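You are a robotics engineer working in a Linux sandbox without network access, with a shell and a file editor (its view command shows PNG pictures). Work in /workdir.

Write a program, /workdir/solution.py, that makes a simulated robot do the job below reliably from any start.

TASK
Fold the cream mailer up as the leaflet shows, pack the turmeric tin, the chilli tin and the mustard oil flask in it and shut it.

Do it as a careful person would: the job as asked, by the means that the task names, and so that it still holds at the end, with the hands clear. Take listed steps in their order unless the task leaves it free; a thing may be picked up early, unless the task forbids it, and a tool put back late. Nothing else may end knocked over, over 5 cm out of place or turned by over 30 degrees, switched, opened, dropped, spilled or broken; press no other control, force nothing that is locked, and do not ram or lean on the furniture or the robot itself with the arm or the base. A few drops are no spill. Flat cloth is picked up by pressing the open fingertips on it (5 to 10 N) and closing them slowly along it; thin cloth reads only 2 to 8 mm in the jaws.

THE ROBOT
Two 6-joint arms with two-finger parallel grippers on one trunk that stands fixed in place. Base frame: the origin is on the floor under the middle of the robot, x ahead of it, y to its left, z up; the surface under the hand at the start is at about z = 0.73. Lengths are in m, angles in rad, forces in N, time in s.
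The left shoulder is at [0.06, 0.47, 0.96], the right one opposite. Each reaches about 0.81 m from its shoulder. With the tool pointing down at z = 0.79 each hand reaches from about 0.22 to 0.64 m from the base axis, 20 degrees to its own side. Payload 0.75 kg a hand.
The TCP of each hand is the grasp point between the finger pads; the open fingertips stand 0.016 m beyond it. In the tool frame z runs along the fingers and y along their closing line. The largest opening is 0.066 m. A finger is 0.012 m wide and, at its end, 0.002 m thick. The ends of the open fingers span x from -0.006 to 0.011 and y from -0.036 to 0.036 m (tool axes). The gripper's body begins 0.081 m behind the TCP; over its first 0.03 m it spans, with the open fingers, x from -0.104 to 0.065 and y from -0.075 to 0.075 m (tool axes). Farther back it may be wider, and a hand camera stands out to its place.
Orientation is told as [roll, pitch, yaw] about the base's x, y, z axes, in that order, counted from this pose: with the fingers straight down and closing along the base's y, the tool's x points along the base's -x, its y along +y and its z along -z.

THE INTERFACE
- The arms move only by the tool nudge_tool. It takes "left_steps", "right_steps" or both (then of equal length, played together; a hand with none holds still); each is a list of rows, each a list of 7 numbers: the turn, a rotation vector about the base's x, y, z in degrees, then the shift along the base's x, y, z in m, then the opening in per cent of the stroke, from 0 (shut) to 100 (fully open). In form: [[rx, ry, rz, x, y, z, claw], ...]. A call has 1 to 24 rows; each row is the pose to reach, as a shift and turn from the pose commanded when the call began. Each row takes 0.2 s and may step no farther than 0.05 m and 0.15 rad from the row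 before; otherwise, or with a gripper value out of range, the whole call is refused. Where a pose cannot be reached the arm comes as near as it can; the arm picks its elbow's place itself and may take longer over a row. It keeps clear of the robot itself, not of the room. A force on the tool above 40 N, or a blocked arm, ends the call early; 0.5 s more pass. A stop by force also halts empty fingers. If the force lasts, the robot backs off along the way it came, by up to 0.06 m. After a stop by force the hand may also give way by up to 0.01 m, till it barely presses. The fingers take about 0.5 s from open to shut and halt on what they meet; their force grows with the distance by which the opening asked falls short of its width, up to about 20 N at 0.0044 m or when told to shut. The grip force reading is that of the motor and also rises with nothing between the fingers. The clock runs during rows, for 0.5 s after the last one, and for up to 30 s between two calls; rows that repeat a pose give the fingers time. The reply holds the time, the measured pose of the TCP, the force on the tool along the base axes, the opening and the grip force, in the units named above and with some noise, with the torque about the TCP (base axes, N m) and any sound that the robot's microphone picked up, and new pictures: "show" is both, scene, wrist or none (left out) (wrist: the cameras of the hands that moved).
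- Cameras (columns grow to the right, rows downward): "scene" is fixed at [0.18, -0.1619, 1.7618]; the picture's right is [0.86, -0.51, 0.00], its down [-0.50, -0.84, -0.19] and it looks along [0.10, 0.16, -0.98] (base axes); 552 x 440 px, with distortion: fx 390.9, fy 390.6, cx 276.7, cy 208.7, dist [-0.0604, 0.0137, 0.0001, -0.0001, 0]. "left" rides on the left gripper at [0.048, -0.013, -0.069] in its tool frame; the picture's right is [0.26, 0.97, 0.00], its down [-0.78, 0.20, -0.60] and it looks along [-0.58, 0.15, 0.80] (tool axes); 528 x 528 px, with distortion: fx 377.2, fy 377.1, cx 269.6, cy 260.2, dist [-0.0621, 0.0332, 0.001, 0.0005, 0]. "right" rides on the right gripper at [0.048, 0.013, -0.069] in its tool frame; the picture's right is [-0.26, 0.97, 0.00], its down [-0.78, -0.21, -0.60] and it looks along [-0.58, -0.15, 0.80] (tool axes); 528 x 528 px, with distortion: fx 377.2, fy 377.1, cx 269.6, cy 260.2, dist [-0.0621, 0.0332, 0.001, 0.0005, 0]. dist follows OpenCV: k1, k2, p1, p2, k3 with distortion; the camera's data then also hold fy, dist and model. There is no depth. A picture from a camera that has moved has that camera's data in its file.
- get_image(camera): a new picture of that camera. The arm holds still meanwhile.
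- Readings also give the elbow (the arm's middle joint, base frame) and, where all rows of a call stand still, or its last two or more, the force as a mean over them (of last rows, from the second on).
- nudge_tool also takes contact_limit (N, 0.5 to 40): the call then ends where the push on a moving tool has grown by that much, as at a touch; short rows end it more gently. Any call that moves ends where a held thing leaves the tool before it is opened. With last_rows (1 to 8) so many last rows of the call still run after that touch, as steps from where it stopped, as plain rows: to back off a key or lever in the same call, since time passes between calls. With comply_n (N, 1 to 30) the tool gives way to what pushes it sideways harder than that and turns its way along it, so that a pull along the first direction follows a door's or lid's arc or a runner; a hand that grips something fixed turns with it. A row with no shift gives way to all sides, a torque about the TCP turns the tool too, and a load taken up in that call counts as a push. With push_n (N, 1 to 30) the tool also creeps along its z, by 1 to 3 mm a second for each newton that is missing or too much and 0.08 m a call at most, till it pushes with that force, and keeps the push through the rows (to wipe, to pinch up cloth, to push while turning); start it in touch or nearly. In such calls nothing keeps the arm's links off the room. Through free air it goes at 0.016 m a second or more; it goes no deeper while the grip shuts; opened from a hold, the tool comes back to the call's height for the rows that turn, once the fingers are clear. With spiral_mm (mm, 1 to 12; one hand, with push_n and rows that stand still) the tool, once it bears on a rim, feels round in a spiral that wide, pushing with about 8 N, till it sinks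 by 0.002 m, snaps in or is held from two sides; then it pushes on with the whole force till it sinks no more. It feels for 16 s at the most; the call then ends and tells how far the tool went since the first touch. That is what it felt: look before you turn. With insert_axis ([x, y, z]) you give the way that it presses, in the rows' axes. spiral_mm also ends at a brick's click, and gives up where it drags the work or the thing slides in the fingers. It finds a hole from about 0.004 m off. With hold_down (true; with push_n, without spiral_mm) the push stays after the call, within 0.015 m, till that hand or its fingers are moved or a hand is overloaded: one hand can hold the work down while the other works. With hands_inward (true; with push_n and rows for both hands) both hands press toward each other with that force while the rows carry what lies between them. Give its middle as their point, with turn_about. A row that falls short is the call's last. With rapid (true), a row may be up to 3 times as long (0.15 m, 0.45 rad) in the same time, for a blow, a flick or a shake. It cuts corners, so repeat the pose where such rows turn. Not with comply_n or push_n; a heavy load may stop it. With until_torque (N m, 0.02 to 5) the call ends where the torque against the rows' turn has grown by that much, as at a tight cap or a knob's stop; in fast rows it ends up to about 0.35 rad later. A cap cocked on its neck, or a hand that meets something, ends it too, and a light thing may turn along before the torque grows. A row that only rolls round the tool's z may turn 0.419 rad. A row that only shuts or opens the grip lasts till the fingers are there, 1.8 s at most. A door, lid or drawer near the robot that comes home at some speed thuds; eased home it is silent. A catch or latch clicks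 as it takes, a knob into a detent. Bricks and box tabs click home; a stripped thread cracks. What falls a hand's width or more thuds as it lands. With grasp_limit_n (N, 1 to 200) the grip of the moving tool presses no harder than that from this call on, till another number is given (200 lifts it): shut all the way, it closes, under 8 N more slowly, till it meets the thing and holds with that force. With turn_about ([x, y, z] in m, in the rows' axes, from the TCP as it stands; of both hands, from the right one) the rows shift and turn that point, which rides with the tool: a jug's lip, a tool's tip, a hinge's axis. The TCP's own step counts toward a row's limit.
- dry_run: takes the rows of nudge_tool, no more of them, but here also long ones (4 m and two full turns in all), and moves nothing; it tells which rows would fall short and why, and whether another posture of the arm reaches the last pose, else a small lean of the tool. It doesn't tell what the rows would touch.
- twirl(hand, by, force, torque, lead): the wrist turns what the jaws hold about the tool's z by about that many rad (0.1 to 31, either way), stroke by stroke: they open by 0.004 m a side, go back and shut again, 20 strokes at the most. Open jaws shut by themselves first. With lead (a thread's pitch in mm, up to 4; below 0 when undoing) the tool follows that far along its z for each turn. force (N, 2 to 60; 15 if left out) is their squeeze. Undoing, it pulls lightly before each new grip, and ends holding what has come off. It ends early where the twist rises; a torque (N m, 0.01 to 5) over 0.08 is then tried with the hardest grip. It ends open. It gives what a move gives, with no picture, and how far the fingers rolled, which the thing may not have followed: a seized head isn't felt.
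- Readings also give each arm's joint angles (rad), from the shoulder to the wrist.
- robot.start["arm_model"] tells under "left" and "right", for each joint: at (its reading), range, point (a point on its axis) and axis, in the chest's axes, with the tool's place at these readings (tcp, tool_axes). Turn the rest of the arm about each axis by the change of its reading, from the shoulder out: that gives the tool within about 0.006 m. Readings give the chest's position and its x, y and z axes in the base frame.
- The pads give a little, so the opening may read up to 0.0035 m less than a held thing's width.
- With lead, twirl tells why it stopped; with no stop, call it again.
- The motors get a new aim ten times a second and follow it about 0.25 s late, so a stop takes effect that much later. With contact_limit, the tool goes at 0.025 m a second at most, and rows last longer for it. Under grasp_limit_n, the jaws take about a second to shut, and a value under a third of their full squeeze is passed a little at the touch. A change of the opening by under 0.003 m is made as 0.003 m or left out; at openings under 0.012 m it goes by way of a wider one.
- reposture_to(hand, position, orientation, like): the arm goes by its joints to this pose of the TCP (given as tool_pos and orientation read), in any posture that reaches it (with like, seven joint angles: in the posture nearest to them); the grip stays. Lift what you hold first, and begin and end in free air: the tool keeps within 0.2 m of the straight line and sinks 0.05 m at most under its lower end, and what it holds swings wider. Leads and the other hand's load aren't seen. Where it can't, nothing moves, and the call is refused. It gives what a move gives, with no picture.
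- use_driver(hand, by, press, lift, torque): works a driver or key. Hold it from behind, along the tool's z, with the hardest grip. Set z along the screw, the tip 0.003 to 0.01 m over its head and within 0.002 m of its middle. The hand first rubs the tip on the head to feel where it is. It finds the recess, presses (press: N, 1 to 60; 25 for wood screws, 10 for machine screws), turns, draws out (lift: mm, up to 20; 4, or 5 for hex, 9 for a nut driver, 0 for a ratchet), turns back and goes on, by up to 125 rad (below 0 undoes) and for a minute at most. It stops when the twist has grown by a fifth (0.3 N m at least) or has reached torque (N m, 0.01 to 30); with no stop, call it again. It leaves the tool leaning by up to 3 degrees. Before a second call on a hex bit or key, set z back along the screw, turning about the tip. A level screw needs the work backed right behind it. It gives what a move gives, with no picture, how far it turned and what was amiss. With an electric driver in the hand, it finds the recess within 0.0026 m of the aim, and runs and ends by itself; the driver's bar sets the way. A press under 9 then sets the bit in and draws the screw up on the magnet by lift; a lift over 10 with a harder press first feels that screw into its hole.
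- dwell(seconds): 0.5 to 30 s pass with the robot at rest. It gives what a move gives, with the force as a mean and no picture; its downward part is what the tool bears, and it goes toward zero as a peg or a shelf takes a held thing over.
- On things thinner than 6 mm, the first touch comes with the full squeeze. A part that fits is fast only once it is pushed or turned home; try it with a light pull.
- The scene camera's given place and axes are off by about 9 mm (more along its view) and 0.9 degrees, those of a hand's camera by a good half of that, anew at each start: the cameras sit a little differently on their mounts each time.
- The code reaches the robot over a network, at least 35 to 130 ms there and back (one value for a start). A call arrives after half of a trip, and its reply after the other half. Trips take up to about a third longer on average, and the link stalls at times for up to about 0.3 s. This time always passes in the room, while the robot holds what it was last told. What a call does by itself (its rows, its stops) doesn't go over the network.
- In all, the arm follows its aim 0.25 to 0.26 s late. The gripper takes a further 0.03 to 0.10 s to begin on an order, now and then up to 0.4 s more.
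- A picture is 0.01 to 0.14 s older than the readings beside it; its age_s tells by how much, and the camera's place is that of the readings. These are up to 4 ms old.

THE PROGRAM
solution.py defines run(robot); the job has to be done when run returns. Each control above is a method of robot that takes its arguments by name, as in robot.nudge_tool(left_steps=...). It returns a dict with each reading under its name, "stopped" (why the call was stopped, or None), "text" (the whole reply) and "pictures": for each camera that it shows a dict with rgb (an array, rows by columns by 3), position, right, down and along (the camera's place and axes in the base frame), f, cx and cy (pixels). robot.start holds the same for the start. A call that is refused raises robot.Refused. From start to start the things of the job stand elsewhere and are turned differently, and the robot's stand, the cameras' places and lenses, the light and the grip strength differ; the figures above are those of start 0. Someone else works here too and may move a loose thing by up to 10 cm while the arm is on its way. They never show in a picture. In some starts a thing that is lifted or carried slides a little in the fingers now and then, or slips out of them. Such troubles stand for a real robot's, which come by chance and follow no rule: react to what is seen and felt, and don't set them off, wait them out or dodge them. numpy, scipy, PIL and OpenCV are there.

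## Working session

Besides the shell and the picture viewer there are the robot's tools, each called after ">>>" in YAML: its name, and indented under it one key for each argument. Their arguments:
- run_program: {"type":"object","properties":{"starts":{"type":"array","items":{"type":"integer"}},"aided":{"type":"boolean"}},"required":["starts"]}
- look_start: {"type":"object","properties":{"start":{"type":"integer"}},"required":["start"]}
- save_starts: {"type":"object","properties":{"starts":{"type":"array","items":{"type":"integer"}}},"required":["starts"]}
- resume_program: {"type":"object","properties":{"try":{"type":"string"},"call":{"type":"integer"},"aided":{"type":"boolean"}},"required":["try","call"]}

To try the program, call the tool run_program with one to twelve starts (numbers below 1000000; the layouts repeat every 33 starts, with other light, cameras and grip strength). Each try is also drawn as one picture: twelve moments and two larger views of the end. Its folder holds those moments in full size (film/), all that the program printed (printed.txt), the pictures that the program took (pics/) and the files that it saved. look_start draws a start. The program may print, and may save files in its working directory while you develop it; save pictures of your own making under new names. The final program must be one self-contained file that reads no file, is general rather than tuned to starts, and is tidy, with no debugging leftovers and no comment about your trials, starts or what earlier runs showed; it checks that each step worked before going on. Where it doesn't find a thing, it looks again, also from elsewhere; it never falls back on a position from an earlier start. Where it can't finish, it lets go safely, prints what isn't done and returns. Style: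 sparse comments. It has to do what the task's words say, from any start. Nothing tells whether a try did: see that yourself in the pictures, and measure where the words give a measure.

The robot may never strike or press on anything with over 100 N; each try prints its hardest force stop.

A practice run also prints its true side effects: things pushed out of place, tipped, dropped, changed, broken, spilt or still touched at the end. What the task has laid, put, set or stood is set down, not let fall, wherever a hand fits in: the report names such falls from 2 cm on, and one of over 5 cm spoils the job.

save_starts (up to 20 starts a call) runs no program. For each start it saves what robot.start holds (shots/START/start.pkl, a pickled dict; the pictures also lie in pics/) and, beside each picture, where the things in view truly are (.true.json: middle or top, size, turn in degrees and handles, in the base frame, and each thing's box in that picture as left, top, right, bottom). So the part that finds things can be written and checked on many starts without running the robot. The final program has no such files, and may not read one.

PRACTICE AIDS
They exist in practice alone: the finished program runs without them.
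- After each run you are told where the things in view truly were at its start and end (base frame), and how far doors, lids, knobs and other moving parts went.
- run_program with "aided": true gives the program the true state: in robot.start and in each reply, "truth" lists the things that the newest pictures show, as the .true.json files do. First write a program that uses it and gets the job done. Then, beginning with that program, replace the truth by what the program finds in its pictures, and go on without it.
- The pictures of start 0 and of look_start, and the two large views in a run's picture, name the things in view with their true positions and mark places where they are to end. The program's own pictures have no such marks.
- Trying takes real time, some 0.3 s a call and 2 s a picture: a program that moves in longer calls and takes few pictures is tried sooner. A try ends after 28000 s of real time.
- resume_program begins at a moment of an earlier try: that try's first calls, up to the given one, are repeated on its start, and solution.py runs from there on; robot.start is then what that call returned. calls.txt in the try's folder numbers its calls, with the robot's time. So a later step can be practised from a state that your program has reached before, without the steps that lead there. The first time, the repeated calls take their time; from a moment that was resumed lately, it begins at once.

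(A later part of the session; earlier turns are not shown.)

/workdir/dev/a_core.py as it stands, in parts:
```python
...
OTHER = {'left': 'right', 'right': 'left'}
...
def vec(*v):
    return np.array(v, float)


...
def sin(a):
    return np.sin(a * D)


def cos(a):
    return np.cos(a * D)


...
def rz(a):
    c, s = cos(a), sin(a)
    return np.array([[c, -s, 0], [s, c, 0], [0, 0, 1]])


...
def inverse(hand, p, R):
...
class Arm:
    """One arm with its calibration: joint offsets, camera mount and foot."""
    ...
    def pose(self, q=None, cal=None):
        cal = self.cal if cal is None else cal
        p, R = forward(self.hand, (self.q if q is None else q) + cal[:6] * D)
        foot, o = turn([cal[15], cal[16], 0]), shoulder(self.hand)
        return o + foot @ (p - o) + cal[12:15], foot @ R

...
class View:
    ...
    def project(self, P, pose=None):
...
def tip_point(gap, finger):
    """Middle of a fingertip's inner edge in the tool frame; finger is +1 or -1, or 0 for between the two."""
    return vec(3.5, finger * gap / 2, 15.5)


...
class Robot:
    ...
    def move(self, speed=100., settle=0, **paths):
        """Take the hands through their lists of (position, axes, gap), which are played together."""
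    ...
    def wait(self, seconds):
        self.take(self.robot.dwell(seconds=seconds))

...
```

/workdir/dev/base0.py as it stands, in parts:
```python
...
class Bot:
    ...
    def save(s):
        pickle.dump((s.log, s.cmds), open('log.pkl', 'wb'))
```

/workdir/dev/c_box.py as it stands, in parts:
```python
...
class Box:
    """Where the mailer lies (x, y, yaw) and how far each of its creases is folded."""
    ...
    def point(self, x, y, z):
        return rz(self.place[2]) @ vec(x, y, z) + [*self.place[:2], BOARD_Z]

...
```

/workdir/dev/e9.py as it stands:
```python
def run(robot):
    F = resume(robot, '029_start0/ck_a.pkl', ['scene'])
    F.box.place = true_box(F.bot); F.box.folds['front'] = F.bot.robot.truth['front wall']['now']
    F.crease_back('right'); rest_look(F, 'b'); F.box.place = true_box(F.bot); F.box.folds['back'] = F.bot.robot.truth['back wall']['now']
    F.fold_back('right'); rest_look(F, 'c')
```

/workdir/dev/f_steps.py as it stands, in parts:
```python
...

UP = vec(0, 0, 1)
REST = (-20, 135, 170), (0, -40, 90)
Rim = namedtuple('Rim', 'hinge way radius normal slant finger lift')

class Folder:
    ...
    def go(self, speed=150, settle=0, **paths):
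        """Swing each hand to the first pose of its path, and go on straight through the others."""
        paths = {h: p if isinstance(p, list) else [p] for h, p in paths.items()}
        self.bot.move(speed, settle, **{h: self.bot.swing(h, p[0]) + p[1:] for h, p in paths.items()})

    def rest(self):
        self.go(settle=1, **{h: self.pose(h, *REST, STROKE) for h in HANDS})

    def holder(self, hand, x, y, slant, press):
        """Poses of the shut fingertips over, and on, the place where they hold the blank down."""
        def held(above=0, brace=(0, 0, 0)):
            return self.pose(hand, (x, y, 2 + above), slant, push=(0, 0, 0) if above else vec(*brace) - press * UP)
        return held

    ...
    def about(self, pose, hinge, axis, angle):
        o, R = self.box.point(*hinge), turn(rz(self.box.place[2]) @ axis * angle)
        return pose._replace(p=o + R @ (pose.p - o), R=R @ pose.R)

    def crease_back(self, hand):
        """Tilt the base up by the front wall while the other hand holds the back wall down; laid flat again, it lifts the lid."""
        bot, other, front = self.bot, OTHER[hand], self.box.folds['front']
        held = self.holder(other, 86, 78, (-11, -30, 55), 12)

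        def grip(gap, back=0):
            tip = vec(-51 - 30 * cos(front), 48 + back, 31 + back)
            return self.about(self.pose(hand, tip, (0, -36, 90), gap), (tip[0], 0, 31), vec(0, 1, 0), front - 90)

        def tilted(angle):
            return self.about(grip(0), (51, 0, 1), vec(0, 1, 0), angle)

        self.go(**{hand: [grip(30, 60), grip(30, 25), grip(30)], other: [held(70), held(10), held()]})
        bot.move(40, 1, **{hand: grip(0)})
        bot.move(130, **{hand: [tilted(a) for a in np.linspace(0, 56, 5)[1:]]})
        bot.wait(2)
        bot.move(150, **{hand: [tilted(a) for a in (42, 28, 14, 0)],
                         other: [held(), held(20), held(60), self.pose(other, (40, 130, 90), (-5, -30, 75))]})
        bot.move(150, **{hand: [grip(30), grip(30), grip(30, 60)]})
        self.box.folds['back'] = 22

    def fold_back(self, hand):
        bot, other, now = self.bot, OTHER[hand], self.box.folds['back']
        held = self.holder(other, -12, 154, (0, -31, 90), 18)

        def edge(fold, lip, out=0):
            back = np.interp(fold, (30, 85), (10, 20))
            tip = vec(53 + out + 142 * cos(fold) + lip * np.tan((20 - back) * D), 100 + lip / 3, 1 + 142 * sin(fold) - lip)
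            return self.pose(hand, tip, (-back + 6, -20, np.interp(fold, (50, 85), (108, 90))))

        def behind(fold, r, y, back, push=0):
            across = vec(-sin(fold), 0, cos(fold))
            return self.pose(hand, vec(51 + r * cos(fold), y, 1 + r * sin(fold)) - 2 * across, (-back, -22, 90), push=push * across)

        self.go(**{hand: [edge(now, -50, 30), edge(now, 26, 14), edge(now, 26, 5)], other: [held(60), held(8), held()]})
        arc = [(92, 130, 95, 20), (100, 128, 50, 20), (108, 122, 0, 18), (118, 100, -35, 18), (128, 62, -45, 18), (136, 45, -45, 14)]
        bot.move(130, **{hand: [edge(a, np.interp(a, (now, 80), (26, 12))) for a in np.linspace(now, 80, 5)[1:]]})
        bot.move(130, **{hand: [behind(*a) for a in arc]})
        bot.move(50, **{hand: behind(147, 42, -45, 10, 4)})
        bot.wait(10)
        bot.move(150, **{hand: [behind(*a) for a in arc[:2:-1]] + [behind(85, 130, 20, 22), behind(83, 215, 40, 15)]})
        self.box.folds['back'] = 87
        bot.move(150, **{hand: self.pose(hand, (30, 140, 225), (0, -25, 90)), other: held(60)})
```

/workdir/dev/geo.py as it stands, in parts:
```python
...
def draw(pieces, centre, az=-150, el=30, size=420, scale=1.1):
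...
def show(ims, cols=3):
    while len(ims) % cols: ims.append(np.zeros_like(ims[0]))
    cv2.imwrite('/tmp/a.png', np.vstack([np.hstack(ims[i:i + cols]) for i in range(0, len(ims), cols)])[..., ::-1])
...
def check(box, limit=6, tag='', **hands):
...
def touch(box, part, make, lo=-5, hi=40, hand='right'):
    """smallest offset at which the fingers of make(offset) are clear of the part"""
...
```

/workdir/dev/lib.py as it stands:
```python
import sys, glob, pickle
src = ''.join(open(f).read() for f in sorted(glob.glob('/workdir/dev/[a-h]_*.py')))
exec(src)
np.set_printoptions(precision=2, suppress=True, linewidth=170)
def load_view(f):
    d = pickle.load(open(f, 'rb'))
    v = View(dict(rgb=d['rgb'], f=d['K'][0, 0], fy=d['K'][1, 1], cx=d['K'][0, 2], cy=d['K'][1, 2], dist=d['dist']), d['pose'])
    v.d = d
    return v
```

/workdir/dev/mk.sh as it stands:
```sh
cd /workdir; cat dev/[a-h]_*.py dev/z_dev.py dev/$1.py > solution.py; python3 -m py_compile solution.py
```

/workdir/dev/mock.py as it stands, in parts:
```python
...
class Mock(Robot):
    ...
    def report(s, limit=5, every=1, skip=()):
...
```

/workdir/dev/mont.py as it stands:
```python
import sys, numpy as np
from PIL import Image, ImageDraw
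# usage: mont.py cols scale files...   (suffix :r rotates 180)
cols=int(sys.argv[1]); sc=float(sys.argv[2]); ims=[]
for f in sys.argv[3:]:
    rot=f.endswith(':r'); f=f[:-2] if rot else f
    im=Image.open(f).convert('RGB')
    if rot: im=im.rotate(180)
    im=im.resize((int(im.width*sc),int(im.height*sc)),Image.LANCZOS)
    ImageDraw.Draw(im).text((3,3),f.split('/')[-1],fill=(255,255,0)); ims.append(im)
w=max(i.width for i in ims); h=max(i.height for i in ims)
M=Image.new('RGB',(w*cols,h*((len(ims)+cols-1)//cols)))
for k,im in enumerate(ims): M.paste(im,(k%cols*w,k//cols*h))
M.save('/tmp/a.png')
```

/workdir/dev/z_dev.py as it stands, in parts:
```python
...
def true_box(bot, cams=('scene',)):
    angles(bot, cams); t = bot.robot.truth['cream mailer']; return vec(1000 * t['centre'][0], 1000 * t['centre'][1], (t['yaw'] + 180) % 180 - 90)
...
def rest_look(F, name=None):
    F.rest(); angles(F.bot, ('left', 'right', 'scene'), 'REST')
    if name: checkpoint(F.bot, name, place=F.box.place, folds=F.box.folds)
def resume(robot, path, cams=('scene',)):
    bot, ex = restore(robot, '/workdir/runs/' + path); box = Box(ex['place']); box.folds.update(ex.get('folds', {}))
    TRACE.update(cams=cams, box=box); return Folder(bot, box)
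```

>>> resume_program:
  try: "029_start0"
  call: 49
  aided: true

```text
start 0: the program ran to its end; ended at 123 s after 36 calls; force stops 0; side effects: none; picture: runs/030_start0/film.png
truly, at the start (base frame, m): cream mailer middle [0.348, -0.02, 0.743], turned -90.0 degrees; turmeric tin middle [0.337, 0.279, 0.755], turned 24.0 degrees; cream mailer inside top [0.352, -0.02, 0.744], turned -90.0 degrees; chilli tin middle [0.468, 0.283, 0.755], turned 62.0 degrees; mustard oil flask middle [0.382, -0.343, 0.752], turned 34.0 degrees; cream mailer left inner wall middle [0.348, 0.153, 0.743], turned to -0.0 degrees (shut 90.0, open 0.0); cream mailer left wall top middle [0.348, 0.125, 0.743], turned to -0.0 degrees (shut 90.0, open 0.0); cream mailer left outer wall middle [0.348, 0.097, 0.743], turned to 0.0 degrees (shut 90.0, open 0.0); cream mailer right outer wall middle [0.348, -0.137, 0.743], turned to 0.0 degrees (shut 90.0, open 0.0); cream mailer left front ear middle [0.273, 0.09, 0.743], turned to -0.0 degrees (shut 90.0, open 0.0); cream mailer right wall top middle [0.348, -0.165, 0.743], turned to -0.0 degrees (shut 90.0, open 0.0); cream mailer right front ear middle [0.273, -0.13, 0.743], turned to -0.0 degrees (shut 90.0, open 0.0); cream mailer right inner wall middle [0.348, -0.193, 0.743], turned to -0.0 degrees (shut 90.0, open 0.0); cream mailer right back ear middle [0.423, -0.13, 0.743], turned to 0.0 degrees (shut 90.0, open 0.0); cream mailer left back ear middle [0.423, 0.09, 0.743], turned to 0.0 degrees (shut 90.0, open 0.0); cream mailer front wall middle [0.271, -0.02, 0.743], turned to 0.0 degrees (shut 90.0, open 0.0)
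truly, at the end (base frame, m): cream mailer middle [0.34, -0.033, 0.762], turned -87.0 degrees; turmeric tin middle [0.337, 0.279, 0.755], turned 24.0 degrees; cream mailer inside top [0.344, -0.033, 0.761], turned -87.0 degrees; chilli tin middle [0.468, 0.283, 0.755], turned 62.0 degrees; mustard oil flask middle [0.382, -0.343, 0.752], turned 34.0 degrees; cream mailer right front ear middle [0.301, -0.146, 0.805], turned to -9.4 degrees (shut 90.0, open 0.0); cream mailer left front ear middle [0.288, 0.074, 0.805], turned to -9.4 degrees (shut 90.0, open 0.0); cream mailer right wall top middle [0.349, -0.178, 0.762], turned to -0.0 degrees (shut 90.0, open 0.0); cream mailer right inner wall middle [0.35, -0.206, 0.762], turned to -0.0 degrees (shut 90.0, open 0.0); cream mailer left wall top middle [0.332, 0.112, 0.762], turned to -0.1 degrees (shut 90.0, open 0.0); cream mailer right outer wall middle [0.347, -0.15, 0.762], turned to 0.3 degrees (shut 90.0, open 0.0); cream mailer left inner wall middle [0.33, 0.14, 0.762], turned to 0.1 degrees (shut 90.0, open 0.0); cream mailer left outer wall middle [0.333, 0.084, 0.762], turned to 0.3 degrees (shut 90.0, open 0.0); cream mailer front wall middle [0.299, -0.035, 0.805], turned to 81.7 degrees (shut 90.0, open 0.0); cream mailer left back ear middle [0.406, 0.081, 0.743], turned to 1.0 degrees (shut 90.0, open 0.0); cream mailer right back ear middle [0.418, -0.139, 0.743], turned to 0.1 degrees (shut 90.0, open 0.0)
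truly, parts that move: cream mailer left inner wall turns from 90 (shut) to 0 (open) degrees: -0 at the start, -0 to 1.3 on the way, 0.1 at the end; cream mailer left wall top turns from 90 (shut) to 0 (open) degrees: -0 at the start, -1 to -0 on the way, -0.1 at the end; cream mailer left outer wall turns from 90 (shut) to 0 (open) degrees: 0 at the start, -0.2 to 1 on the way, 0.3 at the end; cream mailer right outer wall turns from 90 (shut) to 0 (open) degrees: 0 at the start, 0 to 0.4 on the way, 0.3 at the end; cream mailer left front ear turns from 90 (shut) to 0 (open) degrees: -0 at the start, -24.2 to -0 on the way, -9.4 at the end; cream mailer right wall top turns from 90 (shut) to 0 (open) degrees: -0 at the start, -0 to -0 on the way, -0 at the end; cream mailer right front ear turns from 90 (shut) to 0 (open) degrees: -0 at the start, -24.2 to -0 on the way, -9.4 at the end; cream mailer right inner wall turns from 90 (shut) to 0 (open) degrees: -0 at the start, -0 to -0 on the way, -0 at the end
90.4, 'LBE': 0.7, 'L': 0.7, 'RFE': -9.4}
crease_bac t87 L [85,82,5] g0 F[-4,4,19] R [18,48,102] g2 F[-4,-1,-1]  [56] box [0.371, -0.021, 0.784] -89.0 53 {'BW': 53.2, 'FW': 89.2, 'LBE': 1.0, 'LFE': -9.4, 'L': 0.7, 'RFE': -9.4}
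crease_bac t90 L [85,82,5] g0 F[-4,2,18] R [18,48,103] g2 F[-4,-1,-1]  [58] box [0.372, -0.021, 0.784] -89.0 54 {'BW': 53.5, 'FW': 89.0, 'LBE': 1.0, 'LFE': -9.4, 'L': 0.7, 'RFE': -9.4}
crease_bac t92 L [41,129,89] g0 F[4,-2,-2] R [-51,47,33] g2 F[2,2,0]  [60] box [0.351, -0.019, 0.743] -90.0 0 {'FW': 87.6, 'LBE': 1.0, 'LFE': -9.4, 'LOW': 0.8, 'RFE': -9.4}
crease_bac t94 L [40,130,90] g0 F[4,-3,-1] R [-54,107,89] g30 F[3,3,-3]  [62] box [0.34, -0.034, 0.762] -87.0 21 {'FW': 81.7, 'LBE': 1.0, 'LFE': -9.4, 'RFE': -9.4}
rest t96 L [-20,136,169] g66 F[4,-2,-1] R [-21,135,168] g66 F[1,1,-3] [63]
REST [66] box [0.34, -0.034, 0.762] -87.0 21 {'BW': 21.5, 'FW': 81.7, 'LBE': 1.0, 'LFE': -9.4, 'RFE': -9.4}
checkpoint b at call 66
 [67] box [0.34, -0.034, 0.762] -87.0 21 {'FW': 81.7, 'LBE': 1.0, 'LFE': -9.4, 'RFE': -9.4}
fold_back t100 L [-14,156,5] g0 F[-3,5,27] R [195,108,28] g0 F[7,4,-2]  [69] box [0.337, -0.036, 0.743] -87.0 0 {'BW': 20.8, 'LBE': 1.0, 'LFE': -9.4, 'LIW': 1.2, 'LWT': -0.9}
fold_back t102 L [-14,156,5] g0 F[-2,4,28] R [79,104,128] g0 F[5,3,-1]  [71] box [0.337, -0.036, 0.743] -87.0 0 {'LBE': 1.0, 'LFE': -9.4, 'LIW': 1.2, 'LWT': -0.9}
fold_back t105 L [-14,155,5] g0 F[-2,5,27] R [21,-45,36] g0 F[1,-1,1]  [73] box [0.338, -0.036, 0.743] -87.0 0 {'BW': 21.2, 'FW': 81.7, 'LBE': 1.0, 'LFE': -9.4, 'LIW': 1.2, 'LWT': -0.9}
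fold_back t106 L [-13,155,5] g0 F[-2,4,28] R [12,-43,19] g0 F[5,5,-3]  [75] box [0.338, -0.036, 0.743] -87.0 0 {'BW': 21.2, 'FW': 81.7, 'LBE': 1.0, 'LFE': -9.4, 'LIW': 1.2, 'LWT': -0.9}
fold_back t116 L [-13,155,5] g0 F[-2,3,27] R [11,-44,20] g0 F[2,3,-2]  [77] box [0.338, -0.037, 0.743] -87.0 0 {'BW': 21.2, 'FW': 81.7, 'LBE': 1.0, 'LFE': -9.4, 'LIW': 1.2, 'LWT': -0.9}
fold_back t119 L [-13,154,5] g0 F[-3,3,26] R [79,40,213] g0 F[0,-1,-2]  [79] box [0.338, -0.037, 0.743] -87.0 0 {'BW': 21.2, 'FW': 81.7, 'LBE': 1.0, 'LFE': -9.4, 'LIW': 1.3, 'LWT': -1.0}
fold_back t120 L [-13,154,61] g0 F[-1,0,-2] R [30,140,225] g0 F[3,2,0]  [81] box [0.34, -0.033, 0.762] -87.0 21 {'BW': 21.5, 'FW': 81.7, 'LBE': 1.0, 'LFE': -9.4, 'RFE': -9.4}
rest t122 L [-20,135,169] g66 F[0,0,-3] R [-20,136,167] g66 F[4,2,-1] [82]
REST [85] box [0.34, -0.033, 0.762] -87.0 21 {'FW': 81.7, 'LBE': 1.0, 'LFE': -9.4, 'RFE': -9.4}
checkpoint c at call 85
```

```bash
cd /workdir; ls runs/030_start0/pics | tr '\n' ' '; python3 dev/mont.py 3 0.8 $(ls runs/030_start0/pics/*.png | sed -n '5,13p')
```

```text
063_scene.json 063_scene.png 064_scene.json 064_scene.png 066_scene.json 066_scene.png 068_scene.json 068_scene.png 070_scene.json 070_scene.png 072_scene.json 072_scene.png 074_scene.json 074_scene.png 076_scene.json 076_scene.png 078_left.json 078_left.png 079_right.json 079_right.png 080_scene.json 080_scene.png 081_scene.json 081_scene.png 083_scene.json 083_scene.png 085_scene.json 085_scene.png 087_scene.json 087_scene.png 089_scene.json 089_scene.png 092_scene.json 092_scene.png 094_scene.json 094_scene.png 096_scene.json 096_scene.png 098_left.json 098_left.png 099_right.json 099_right.png 100_scene.json 100_scene.png 
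```

View /tmp/a.png

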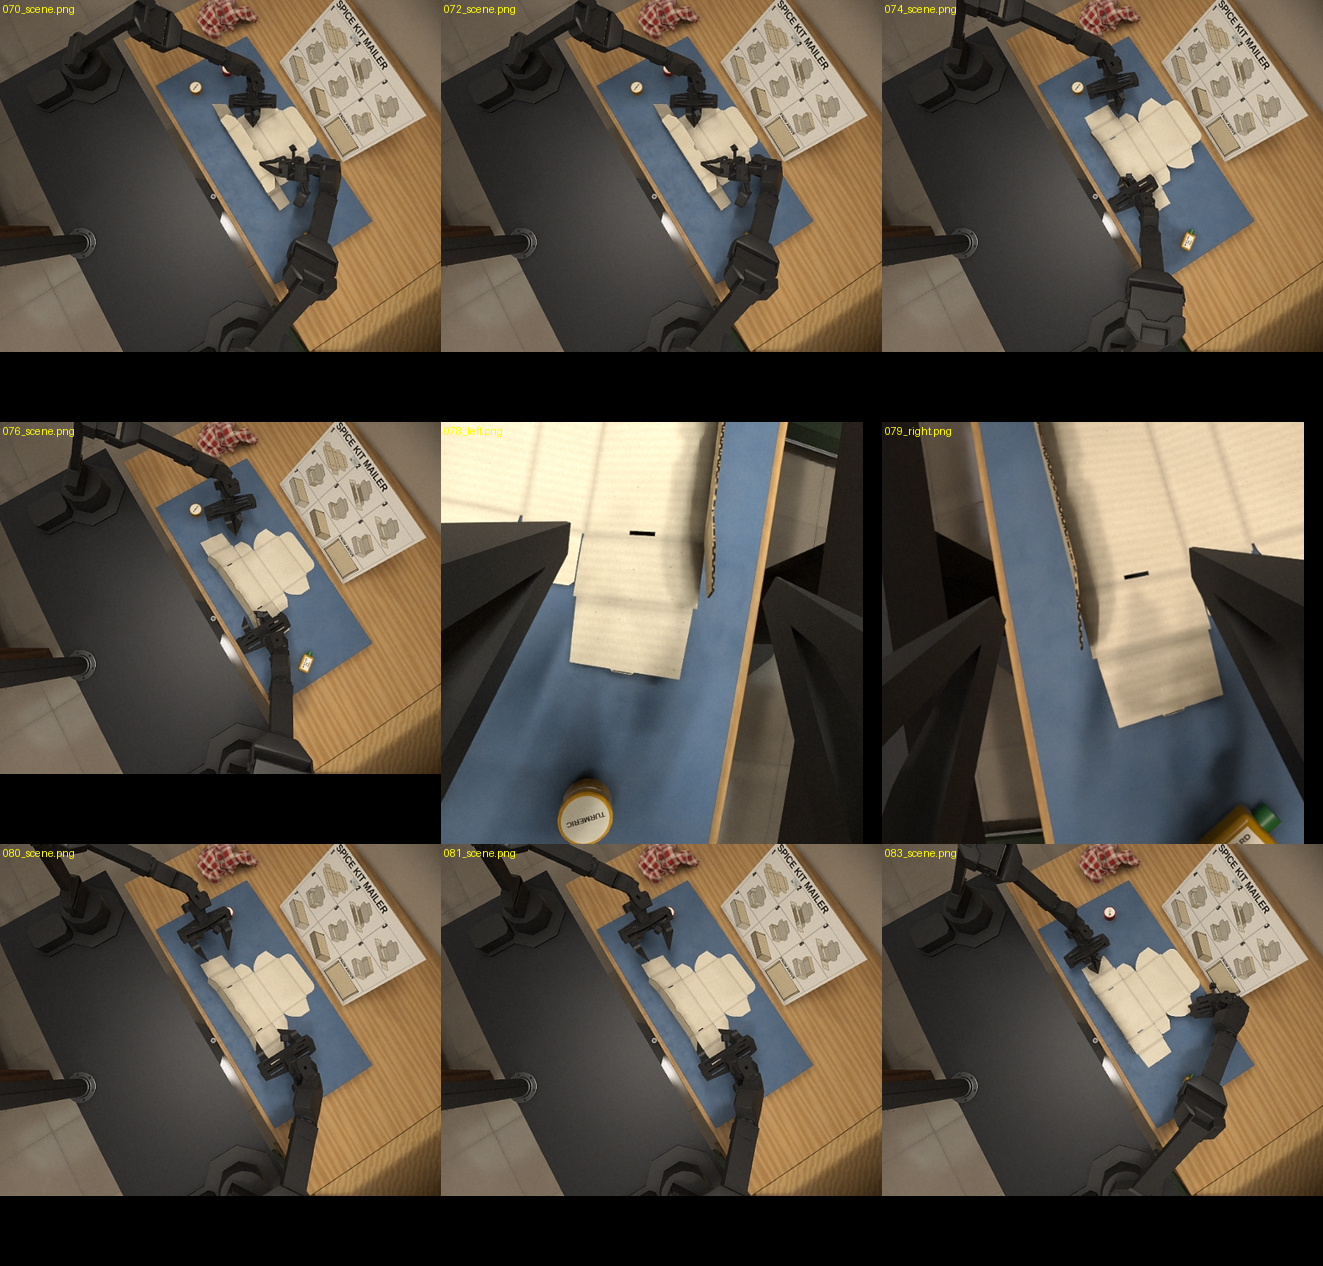

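```bash
cd /workdir; python3 - <<'E'
from PIL import Image
ims=[Image.open(f'runs/030_start0/pics/{n}_scene.png').crop((240,110,440,290)).resize((600,540),Image.LANCZOS) for n in ('083','085','087')]
M=Image.new('RGB',(1800,540))
for i,m in enumerate(ims): M.paste(m,(600*i,0))
M.save('/tmp/a.png')
E
ls runs/030_start0 runs/030_start0/film; tail -30 runs/030_start0/calls.txt | cut -c1-150
```

```text
runs/030_start0:
calls.txt
ck_b.pkl
ck_c.pkl
film
film.png
joints.pkl
pics
printed.txt
solution.py
views

runs/030_start0/film:
00_45s.png
01_56s.png
02_76s.png
03_83s.png
04_87s.png
05_92s.png
06_96s.png
07_100s.png
08_105s.png
09_116s.png
10_120s.png
11_123s.png
56 87.2 s get_image
57 89.7 s dwell
58 89.8 s get_image
59 92.3 s nudge_tool
60 92.4 s get_image
61 94.1 s nudge_tool
62 94.2 s get_image
63 95.7 s nudge_tool
64 95.8 s get_image
65 95.8 s get_image
66 95.9 s get_image
67 95.9 s get_image
68 99.6 s nudge_tool
69 99.6 s get_image
70 101.8 s nudge_tool
71 101.8 s get_image
72 104.8 s nudge_tool
73 104.8 s get_image
74 105.8 s nudge_tool
75 105.8 s get_image
76 116.4 s dwell
77 116.4 s get_image
78 119.0 s nudge_tool
79 119.0 s get_image
80 120.4 s nudge_tool
81 120.5 s get_image
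82 122.4 s nudge_tool
83 122.5 s get_image
84 122.5 s get_image
85 122.6 s get_image
```

View /tmp/a.png

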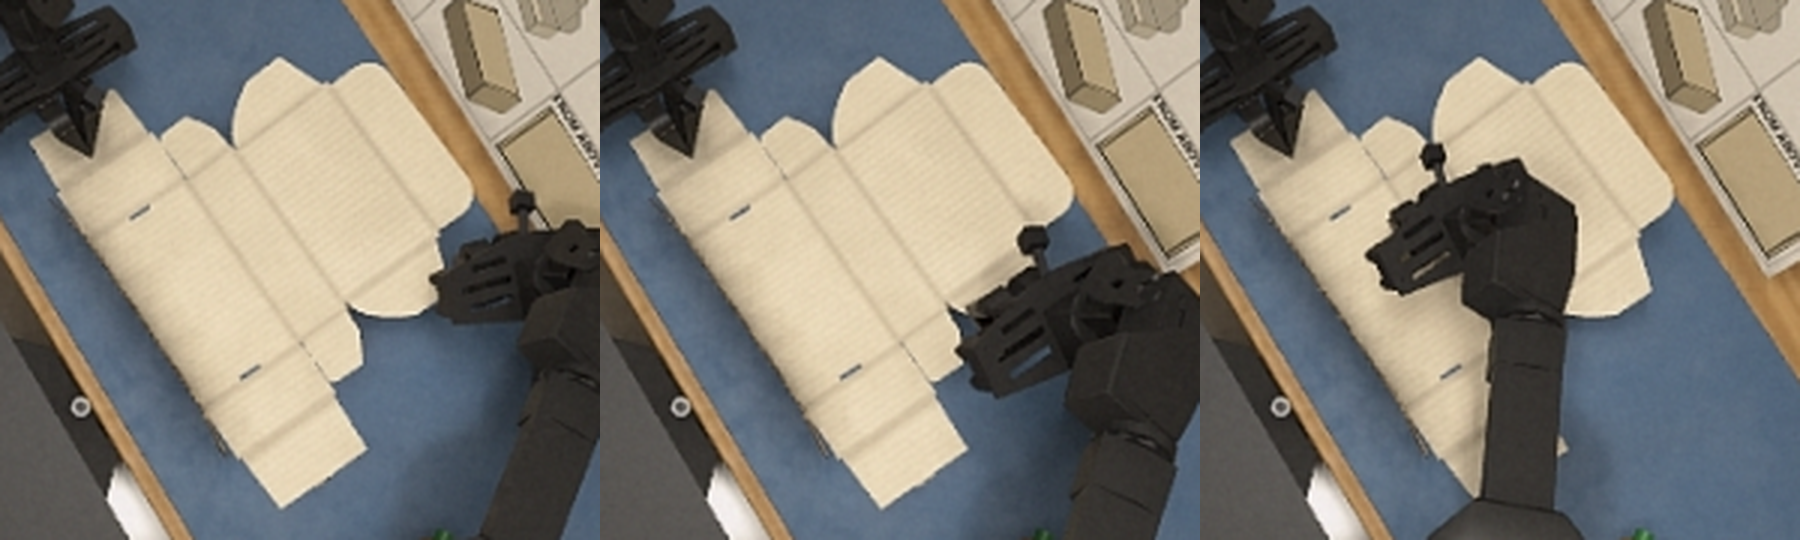

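```bash
cd /workdir; cat > /tmp/p4.py <<'E'
for f in ('lib','geo','mock'): exec(open(f'/workdir/dev/{f}.py').read())
pl=(338,-20,0)
ims=[]
for th,lip,y,lx,ly,sp in ((25,44,92,-20,-30,105),(25,25,100,-20,-30,105),(40,22,100,-20,-28,105),(55,22,100,-20,-26,105),(70,22,98,-20,-24,100),(85,20,95,-20,-22,95)):
    b=mk(pl,FW=87,BW=th)
    z=1+139*sin(th)-lip
    make=lambda o: b.pose('right',(51+139*cos(th)+o,y,z),(lx,ly,sp))
    o=touch(b,'right wing',make,-20,30)
    ps=check(b,12,f'{th} off {o:.1f} x {51+139*cos(th)+o:.1f} z {z:.0f}',right=make(o))
    print('   rear', max(p.V[:,0].max() for p in ps[:6])-pl[0])
    ims.append(draw(ps,b.point(120,-60,60),az=-80,el=25,scale=1.5))
show(ims)
E
python3 /tmp/p4.py
```

```text
25 off 1.4 x 178.4 z 16 R[0.8 0.6 1.4 2.1] 0 R:f-1/right wing; 8 R:f-1/lid
   rear 289.4026828360728
25 off 1.5 x 178.5 z 35 R[0.8 0.6 1.4 2.1] 0 R:f-1/right wing; 8 R:f+1/right wing
   rear 289.5003390860728
40 off 2.9 x 160.4 z 68 R[0.9 0.6 1.4 2.1] 0 R:f-1/right wing; 9 R:f+1/right wing
   rear 272.01292540618545
55 off 3.7 x 134.5 z 93 R[1.1 0.6 1.4 2.2] 0 R:f-1/right wing; 9 R:f+1/right wing; 12 R:f-1/lid
   rear 246.55525756019358
70 off 4.3 x 102.9 z 110 R[1.2 0.6 1.3 2.1] 0 R:f-1/right wing; 10 R:f+1/right wing; 10 R:f-1/lid; 11 R:f+1/lid
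   rear 216.619777317826
85 off 4.4 x 67.5 z 119 R[1.4 0.5 1.3 2. ] 0 R:f-1/right wing; 4 R:f+1/right wing; 8 R:f+1/lid; 8 R:f-1/lid; 12 R:f-1/tuck
   rear 182.5809598517891
```

View /tmp/a.png

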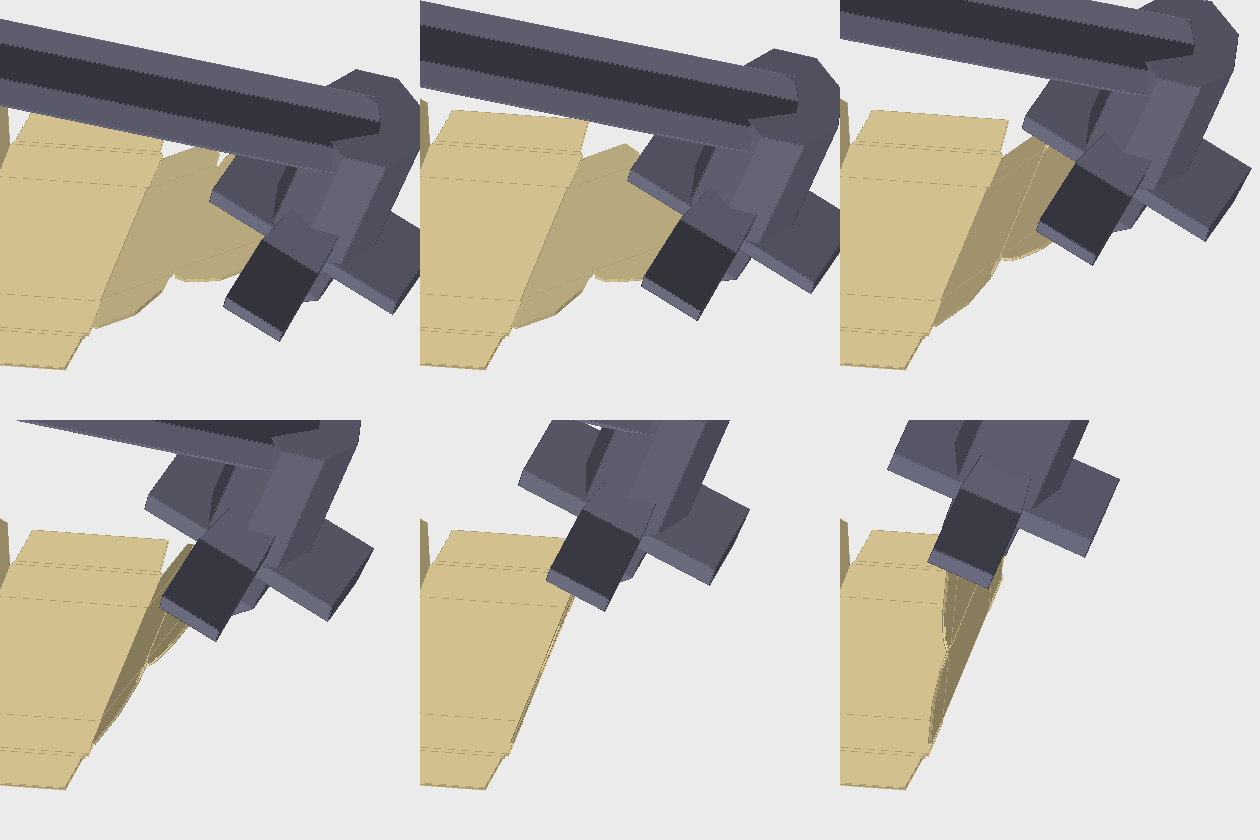

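View /workdir/runs/030_start0/film/07_100s.png

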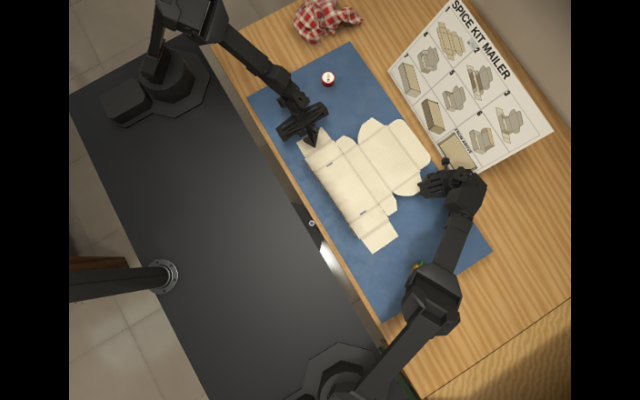

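```bash
cd /workdir; python3 - <<'E'
from PIL import Image
Image.open('runs/030_start0/pics/100_scene.png').crop((330,0,552,220)).resize((888,880),Image.LANCZOS).save('/tmp/b.png')
E
```

```text
(no output)
```

View /tmp/b.png

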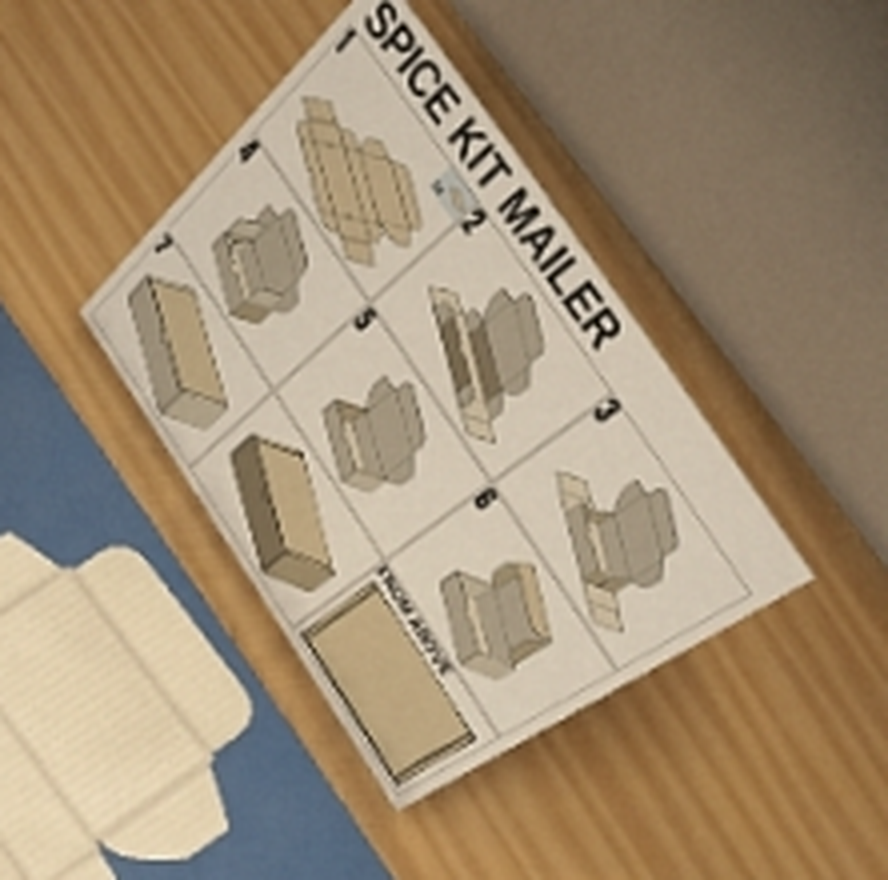

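```bash
cd /workdir; python3 - <<'E'
exec(open('dev/lib.py').read())
v=load_view(sorted(glob.glob('runs/030_start0/views/*scene.pkl'))[-1])
uv=np.array([(80,313),(398,810),(815,578),(350,3)])/4+[330,0]-.5
def f(x):
    x0,y0,y1,yaw,sl,L,L2=x; R=rz(yaw)
    a=vec(x0,y0,735); b=a+R@vec(0,y1-y0,0); u=R@vec(cos(sl),0,sin(sl))
    return (v.project(np.array([a,b,b+u*L,a+u*L2]))-uv).ravel()
r=least_squares(f,[630,200,-150,0,50,280,280]); print(r.x,r.fun)
E
```

```text
[ 647.36  223.69 -195.58   -1.87   61.07  302.32  277.47] [ 0.06 -0.03  0.03  0.18 -0.06 -0.12 -0.   -0.  ]
```

```bash
cd /workdir; python3 - <<'E'
s=open('dev/f_steps.py').read()
i=s.index("    def crease_back")
s=s[:i]+'''    def fold_back(self, hand):
        """Crease the back wall by tilting the base up by the front wall, then take the raised lid by its wing and fold it on."""
        bot, other, front = self.bot, OTHER[hand], self.box.folds['front']
        on_wall = self.holder(other, 86, 78, (-11, -30, 55), 12)
        on_flap = self.holder(other, -12, 154, (0, -31, 90), 18)

        def grip(gap, back=0):
            tip = vec(-51 - 30 * cos(front), 48 + back, 31 + back)
            return self.about(self.pose(hand, tip, (0, -36, 90), gap), (tip[0], 0, 31), vec(0, 1, 0), front - 90)

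        def tilted(angle):
            return self.about(grip(0), (51, 0, 1), vec(0, 1, 0), angle)

        def behind(fold, r, y, back, push=0):
            across = vec(-sin(fold), 0, cos(fold))
            return self.pose(hand, vec(51 + r * cos(fold), y, 1 + r * sin(fold)) - 2 * across, (-back, -22, 90), push=push * across)

        self.go(**{hand: [grip(30, 60), grip(30, 25), grip(30)]})
        bot.move(40, 1, **{hand: grip(0)})
        if self.box.place[0] > WORK_X:
            self.box.place[0] = WORK_X
            bot.move(60, 1, **{hand: grip(0)})
        self.go(**{other: [on_wall(70), on_wall(10), on_wall()]})
        bot.move(130, **{hand: [tilted(a) for a in np.linspace(0, 60, 5)[1:]]})
        bot.wait(3)
        bot.move(150, **{hand: [tilted(a) for a in (45, 30, 15, 0, 0, 0)],
                         other: [on_wall(), on_wall(20), on_wall(60), on_flap(65), on_flap(8), on_flap()]})
        self.box.folds['back'] = 25
        side = (-20, -30, 105)
        bot.move(150, **{hand: [grip(30), grip(30), grip(30, 60), self.pose(hand, (60, 165, 95), (-10, -30, 100), 0),
                                self.pose(hand, (186, 150, 70), side), self.pose(hand, (186, 92, 16), side)]})
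        bot.move(100, **{hand: [self.pose(hand, tip, (-20, lean, spin)) for *tip, lean, spin in (
            (178, 98, 33, -30, 105), (160, 100, 68, -28, 105), (134, 100, 93, -26, 105), (103, 98, 110, -24, 100),
            (67, 95, 119, -22, 95))]})
        arc = [(94, 128, 90, 20), (101, 128, 50, 20), (108, 122, 0, 18), (118, 100, -35, 18), (128, 62, -45, 18), (136, 45, -45, 14)]
        bot.move(130, **{hand: [behind(*a) for a in arc]})
        bot.move(50, **{hand: behind(147, 42, -45, 10, 4)})
        bot.wait(10)
        bot.move(150, **{hand: [behind(*a) for a in arc[:2:-1]] + [behind(85, 130, 20, 22), behind(83, 215, 40, 15)]})
        self.box.folds['back'] = 87
        bot.move(150, **{hand: self.pose(hand, (30, 140, 225), (0, -25, 90)), other: on_flap(60)})
'''
s=s.replace("UP = vec(0, 0, 1)\n","UP = vec(0, 0, 1)\nWORK_X = 338.\n")
open('dev/f_steps.py','w').write(s)
open('dev/e9.py','w').write('''def run(robot):
    F = resume(robot, '029_start0/ck_a.pkl', ['scene'])
    F.box.place = true_box(F.bot); F.box.folds['front'] = F.bot.robot.truth['front wall']['now']
    F.fold_back('right'); rest_look(F, 'c')
''')
E
cat > /tmp/p3.py <<'E'
for f in ('lib','geo','mock'): exec(open(f'/workdir/dev/{f}.py').read())
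for pl in ((348,-20,0),(398,-120,0)):
  print(pl)
  box=Box(pl); bot=Mock(box); F=Folder(bot,box); box.folds['front']=87
  F.rest(); bot.log=[]
  try:
    F.fold_back('right'); F.rest(); L2=list(bot.log); bot.report()
  except Trouble as e: print(e, bot.n); continue
E
python3 /tmp/p3.py; sh dev/mk.sh e9
```

```text
(348, -20, 0)
the right hand cannot reach its place 8
(398, -120, 0)
3 fold_back (2) q5 0.51 q6 1.87 -1 R:f+1/front@1; -1 R:f-1/front@1; 1 R:f+1/right front ear@1; 1 R:f-1/right front ear@1
4 fold_back (5) q5 0.45 q6 1.87 -4 R:f-1/front@3; -1 R:f-1/right front ear@3; -1 R:f+1/front@4; 1 R:f+1/right front ear@4
5 fold_back (9) q5 0.45 q6 1.79 -1 R:f+1/front@0; -1 R:f-1/front@0; 1 R:f+1/right front ear@0; 1 R:f-1/right front ear@0
6 fold_back (12) q5 0.52 q6 1.95 -4 R:f-1/front@0; 3 R:f+1/front@0; 5 R:f-1/right front ear@0
7 fold_back (14) q5 0.41 q6 1.86 -4 R:f-1/front@9; -1 R:f+1/front@10; 1 R:f-1/right front ear@10; 1 R:f+1/right front ear@10
9 fold_back (9) q5 0.41 q6 1.95 -3 R:f+1/right wing@1; -1 R:f-1/right wing@0
time 48.5 calls 14
```

>>> resume_program:
  try: "029_start0"
  call: 49
  aided: true

```text
start 0: the program crashed; ended at 98 s after 16 calls; force stops 0; side effects: kit box front is still touched; kit box left inner is still touched; picture: runs/031_start0/film.png
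truly, at the start (base frame, m): cream mailer middle [0.348, -0.02, 0.743], turned -90.0 degrees; turmeric tin middle [0.337, 0.279, 0.755], turned 24.0 degrees; cream mailer inside top [0.352, -0.02, 0.744], turned -90.0 degrees; chilli tin middle [0.468, 0.283, 0.755], turned 62.0 degrees; mustard oil flask middle [0.382, -0.343, 0.752], turned 34.0 degrees; cream mailer left inner wall middle [0.348, 0.153, 0.743], turned to -0.0 degrees (shut 90.0, open 0.0); cream mailer left wall top middle [0.348, 0.125, 0.743], turned to -0.0 degrees (shut 90.0, open 0.0); cream mailer left outer wall middle [0.348, 0.097, 0.743], turned to 0.0 degrees (shut 90.0, open 0.0); cream mailer right outer wall middle [0.348, -0.137, 0.743], turned to 0.0 degrees (shut 90.0, open 0.0); cream mailer left front ear middle [0.273, 0.09, 0.743], turned to -0.0 degrees (shut 90.0, open 0.0); cream mailer right wall top middle [0.348, -0.165, 0.743], turned to -0.0 degrees (shut 90.0, open 0.0); cream mailer right front ear middle [0.273, -0.13, 0.743], turned to -0.0 degrees (shut 90.0, open 0.0); cream mailer right inner wall middle [0.348, -0.193, 0.743], turned to -0.0 degrees (shut 90.0, open 0.0); cream mailer right back ear middle [0.423, -0.13, 0.743], turned to 0.0 degrees (shut 90.0, open 0.0); cream mailer left back ear middle [0.423, 0.09, 0.743], turned to 0.0 degrees (shut 90.0, open 0.0); cream mailer front wall middle [0.271, -0.02, 0.743], turned to 0.0 degrees (shut 90.0, open 0.0)
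truly, at the end (base frame, m): cream mailer middle [0.341, -0.02, 0.743], turned -90.0 degrees; turmeric tin middle [0.337, 0.279, 0.755], turned 24.0 degrees; cream mailer inside top [0.345, -0.02, 0.744], turned -90.0 degrees; chilli tin middle [0.468, 0.283, 0.755], turned 62.0 degrees; mustard oil flask middle [0.382, -0.343, 0.752], turned 34.0 degrees; cream mailer left inner wall middle [0.341, 0.153, 0.743], turned to 1.0 degrees (shut 90.0, open 0.0); cream mailer left wall top middle [0.341, 0.125, 0.743], turned to -0.8 degrees (shut 90.0, open 0.0); cream mailer left outer wall middle [0.341, 0.097, 0.743], turned to -0.1 degrees (shut 90.0, open 0.0); cream mailer right front ear middle [0.285, -0.13, 0.767], turned to -9.4 degrees (shut 90.0, open 0.0); cream mailer front wall middle [0.289, -0.02, 0.769], turned to 87.6 degrees (shut 90.0, open 0.0); cream mailer left front ear middle [0.286, 0.09, 0.767], turned to -9.4 degrees (shut 90.0, open 0.0); cream mailer right outer wall middle [0.341, -0.137, 0.743], turned to 0.5 degrees (shut 90.0, open 0.0); cream mailer left back ear middle [0.414, 0.09, 0.754], turned to 1.3 degrees (shut 90.0, open 0.0); cream mailer right wall top middle [0.341, -0.165, 0.743], turned to -0.0 degrees (shut 90.0, open 0.0); cream mailer right inner wall middle [0.34, -0.193, 0.744], turned to -0.0 degrees (shut 90.0, open 0.0); cream mailer right back ear middle [0.414, -0.131, 0.754], turned to 0.2 degrees (shut 90.0, open 0.0)
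truly, parts that move: cream mailer left inner wall turns from 90 (shut) to 0 (open) degrees: -0 at the start, -0 to 1 on the way, 1 at the end; cream mailer left wall top turns from 90 (shut) to 0 (open) degrees: -0 at the start, -0.8 to -0 on the way, -0.8 at the end; cream mailer left outer wall turns from 90 (shut) to 0 (open) degrees: 0 at the start, -0.1 to 1.7 on the way, -0.1 at the end; cream mailer right outer wall turns from 90 (shut) to 0 (open) degrees: 0 at the start, 0 to 0.5 on the way, 0.5 at the end; cream mailer left front ear turns from 90 (shut) to 0 (open) degrees: -0 at the start, -9.4 to -0 on the way, -9.4 at the end; cream mailer right wall top turns from 90 (shut) to 0 (open) degrees: -0 at the start, -0 to -0 on the way, -0 at the end; cream mailer right front ear turns from 90 (shut) to 0 (open) degrees: -0 at the start, -9.4 to -0 on the way, -9.4 at the end; cream mailer right inner wall turns from 90 (shut) to 0 (open) degrees: -0 at the start, -0 to -0 on the way, -0 at the end
.743] -90.0 0 {'FW': 87.7, 'LFE': -9.4, 'RFE': -9.4}
fold_back t82 L [-22,136,169] g66 F[2,-2,-2] R [-51,48,33] g30 F[-3,-2,2]  [52] box [0.348, -0.019, 0.743] -90.0 0 {'FW': 87.7, 'LFE': -9.4, 'RFE': -9.4}
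fold_back t84 L [-22,137,169] g66 F[3,-2,-2] R [-51,46,32] g1 F[0,-3,1]  [54] box [0.351, -0.019, 0.743] -90.0 0 {'FW': 87.7, 'LFE': -9.4, 'RFE': -9.4}
fold_back t85 L [-13,137,169] g66 F[2,-2,0] R [-52,46,32] g1 F[2,3,-2]  [56] box [0.34, -0.02, 0.743] -90.0 0 {'FW': 87.4, 'LFE': -9.4, 'RFE': -9.4}
fold_back t87 L [84,83,5] g0 F[-7,6,23] R [-52,47,33] g1 F[3,2,-4]  [58] box [0.34, -0.021, 0.743] -90.0 0 {'FW': 87.1, 'LBE': 0.8, 'L': 0.9, 'RFE': -9.4}
fold_back t90 L [85,81,5] g0 F[-4,2,21] R [24,48,105] g1 F[-6,-2,0]  [60] box [0.365, -0.022, 0.786] -90.0 57 {'BW': 56.6, 'FW': 89.8, 'LBE': 1.3, 'LLW': 0.7, 'LOW': 1.7, 'RFE': -9.4}
fold_back t94 L [86,81,5] g0 F[-1,2,21] R [26,49,105] g1 F[-5,-2,1]  [62] box [0.366, -0.023, 0.787] -90.0 57 {'BW': 57.0, 'FW': 89.5, 'LBE': 1.4, 'LLW': 0.7, 'LOW': 1.7, 'RFE': -9.4}
fold_back t98 L [-13,156,5] g0 F[-1,6,26] R [-51,48,32] g1 F[2,2,0]  [64] box [0.341, -0.02, 0.743] -90.0 0 {'FW': 87.6, 'LBE': 1.3, 'LFE': -9.4, 'LIW': 1.0, 'LWT': -0.8, 'RFE': -9.4}
fold_back t98 L [-13,156,5] g0 F[-1,6,26] R [-51,48,32] g1 F[2,2,0]  [65] box [0.341, -0.02, 0.743] -90.0 0 {'FW': 87.6, 'LBE': 1.3, 'LFE': -9.4, 'LIW': 1.0, 'LWT': -0.8, 'RFE': -9.4}
Traceback (most recent call last):
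  File "solution.py", line 784, in run
    F.fold_back('right'); rest_look(F, 'c')
    ~~~~~~~~~~~^^^^^^^^^
  File "solution.py", line 695, in fold_back
    bot.move(150, **{hand: [grip(30), grip(30), grip(30, 60), self.pose(hand, (60, 165, 95), (-10, -30, 100), 0),
    ~~~~~~~~^^^^^^^^^^^^^^^^^^^^^^^^^^^^^^^^^^^^^^^^^^^^^^^^^^^^^^^^^^^^^^^^^^^^^^^^^^^^^^^^^^^^^^^^^^^^^^^^^^^^^
  File "solution.py", line 771, in _m
    try: _move(self, *a, **k)
         ~~~~~^^^^^^^^^^^^^^^
  File "solution.py", line 413, in move
    raise Trouble(f'the {h} hand cannot reach its place')
<run_path>.Trouble: the right hand cannot reach its place
```

```bash
cd /workdir; cat >> dev/mock.py <<'E'
_solve = Arm.solve
def _loud(a, p, R):
    q = _solve(a, p, R)
    if q is None and LOUD: print('  UNREACH', a.hand, (p + R @ tip_point(0, 0)).round(0), inverse(a.hand, p, R))
    return q
LOUD = True; Arm.solve = _loud
E
python3 /tmp/p3.py | head; python3 - <<'E'
for f in ('lib','geo','mock'): exec(open(f'/workdir/dev/{f}.py').read())
b=Box((338,-20,0))
for t,s in (((186,92,16),(-20,-30,105)),((178,98,33),(-20,-30,105)),((186,150,70),(-20,-30,105)),((186,92,16),(-19,-34,105))):
    print(inverse('right',*b.pose('right',t,s)[:2]))
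E
```

```text
(348, -20, 0)
  UNREACH right [ 524. -112.  758.] [0.44 1.19 0.66 0.63 1.43 2.13]
the right hand cannot reach its place 8
(398, -120, 0)
3 fold_back (2) q5 0.51 q6 1.87 -1 R:f+1/front@1; -1 R:f-1/front@1; 1 R:f+1/right front ear@1; 1 R:f-1/right front ear@1
4 fold_back (5) q5 0.45 q6 1.87 -4 R:f-1/front@3; -1 R:f-1/right front ear@3; -1 R:f+1/front@4; 1 R:f+1/right front ear@4
5 fold_back (9) q5 0.45 q6 1.79 -1 R:f+1/front@0; -1 R:f-1/front@0; 1 R:f+1/right front ear@0; 1 R:f-1/right front ear@0
6 fold_back (12) q5 0.52 q6 1.95 -4 R:f-1/front@0; 3 R:f+1/front@0; 5 R:f-1/right front ear@0
7 fold_back (14) q5 0.41 q6 1.86 -4 R:f-1/front@9; -1 R:f+1/front@10; 1 R:f-1/right front ear@10; 1 R:f+1/right front ear@10
9 fold_back (9) q5 0.41 q6 1.95 -3 R:f+1/right wing@1; -1 R:f-1/right wing@0
[0.44 1.19 0.66 0.63 1.43 2.13]
[0.43 1.1  0.79 0.63 1.4  2.11]
[0.34 0.98 0.92 0.61 1.45 2.04]
[0.42 1.15 0.77 0.7  1.35 2.05]
```

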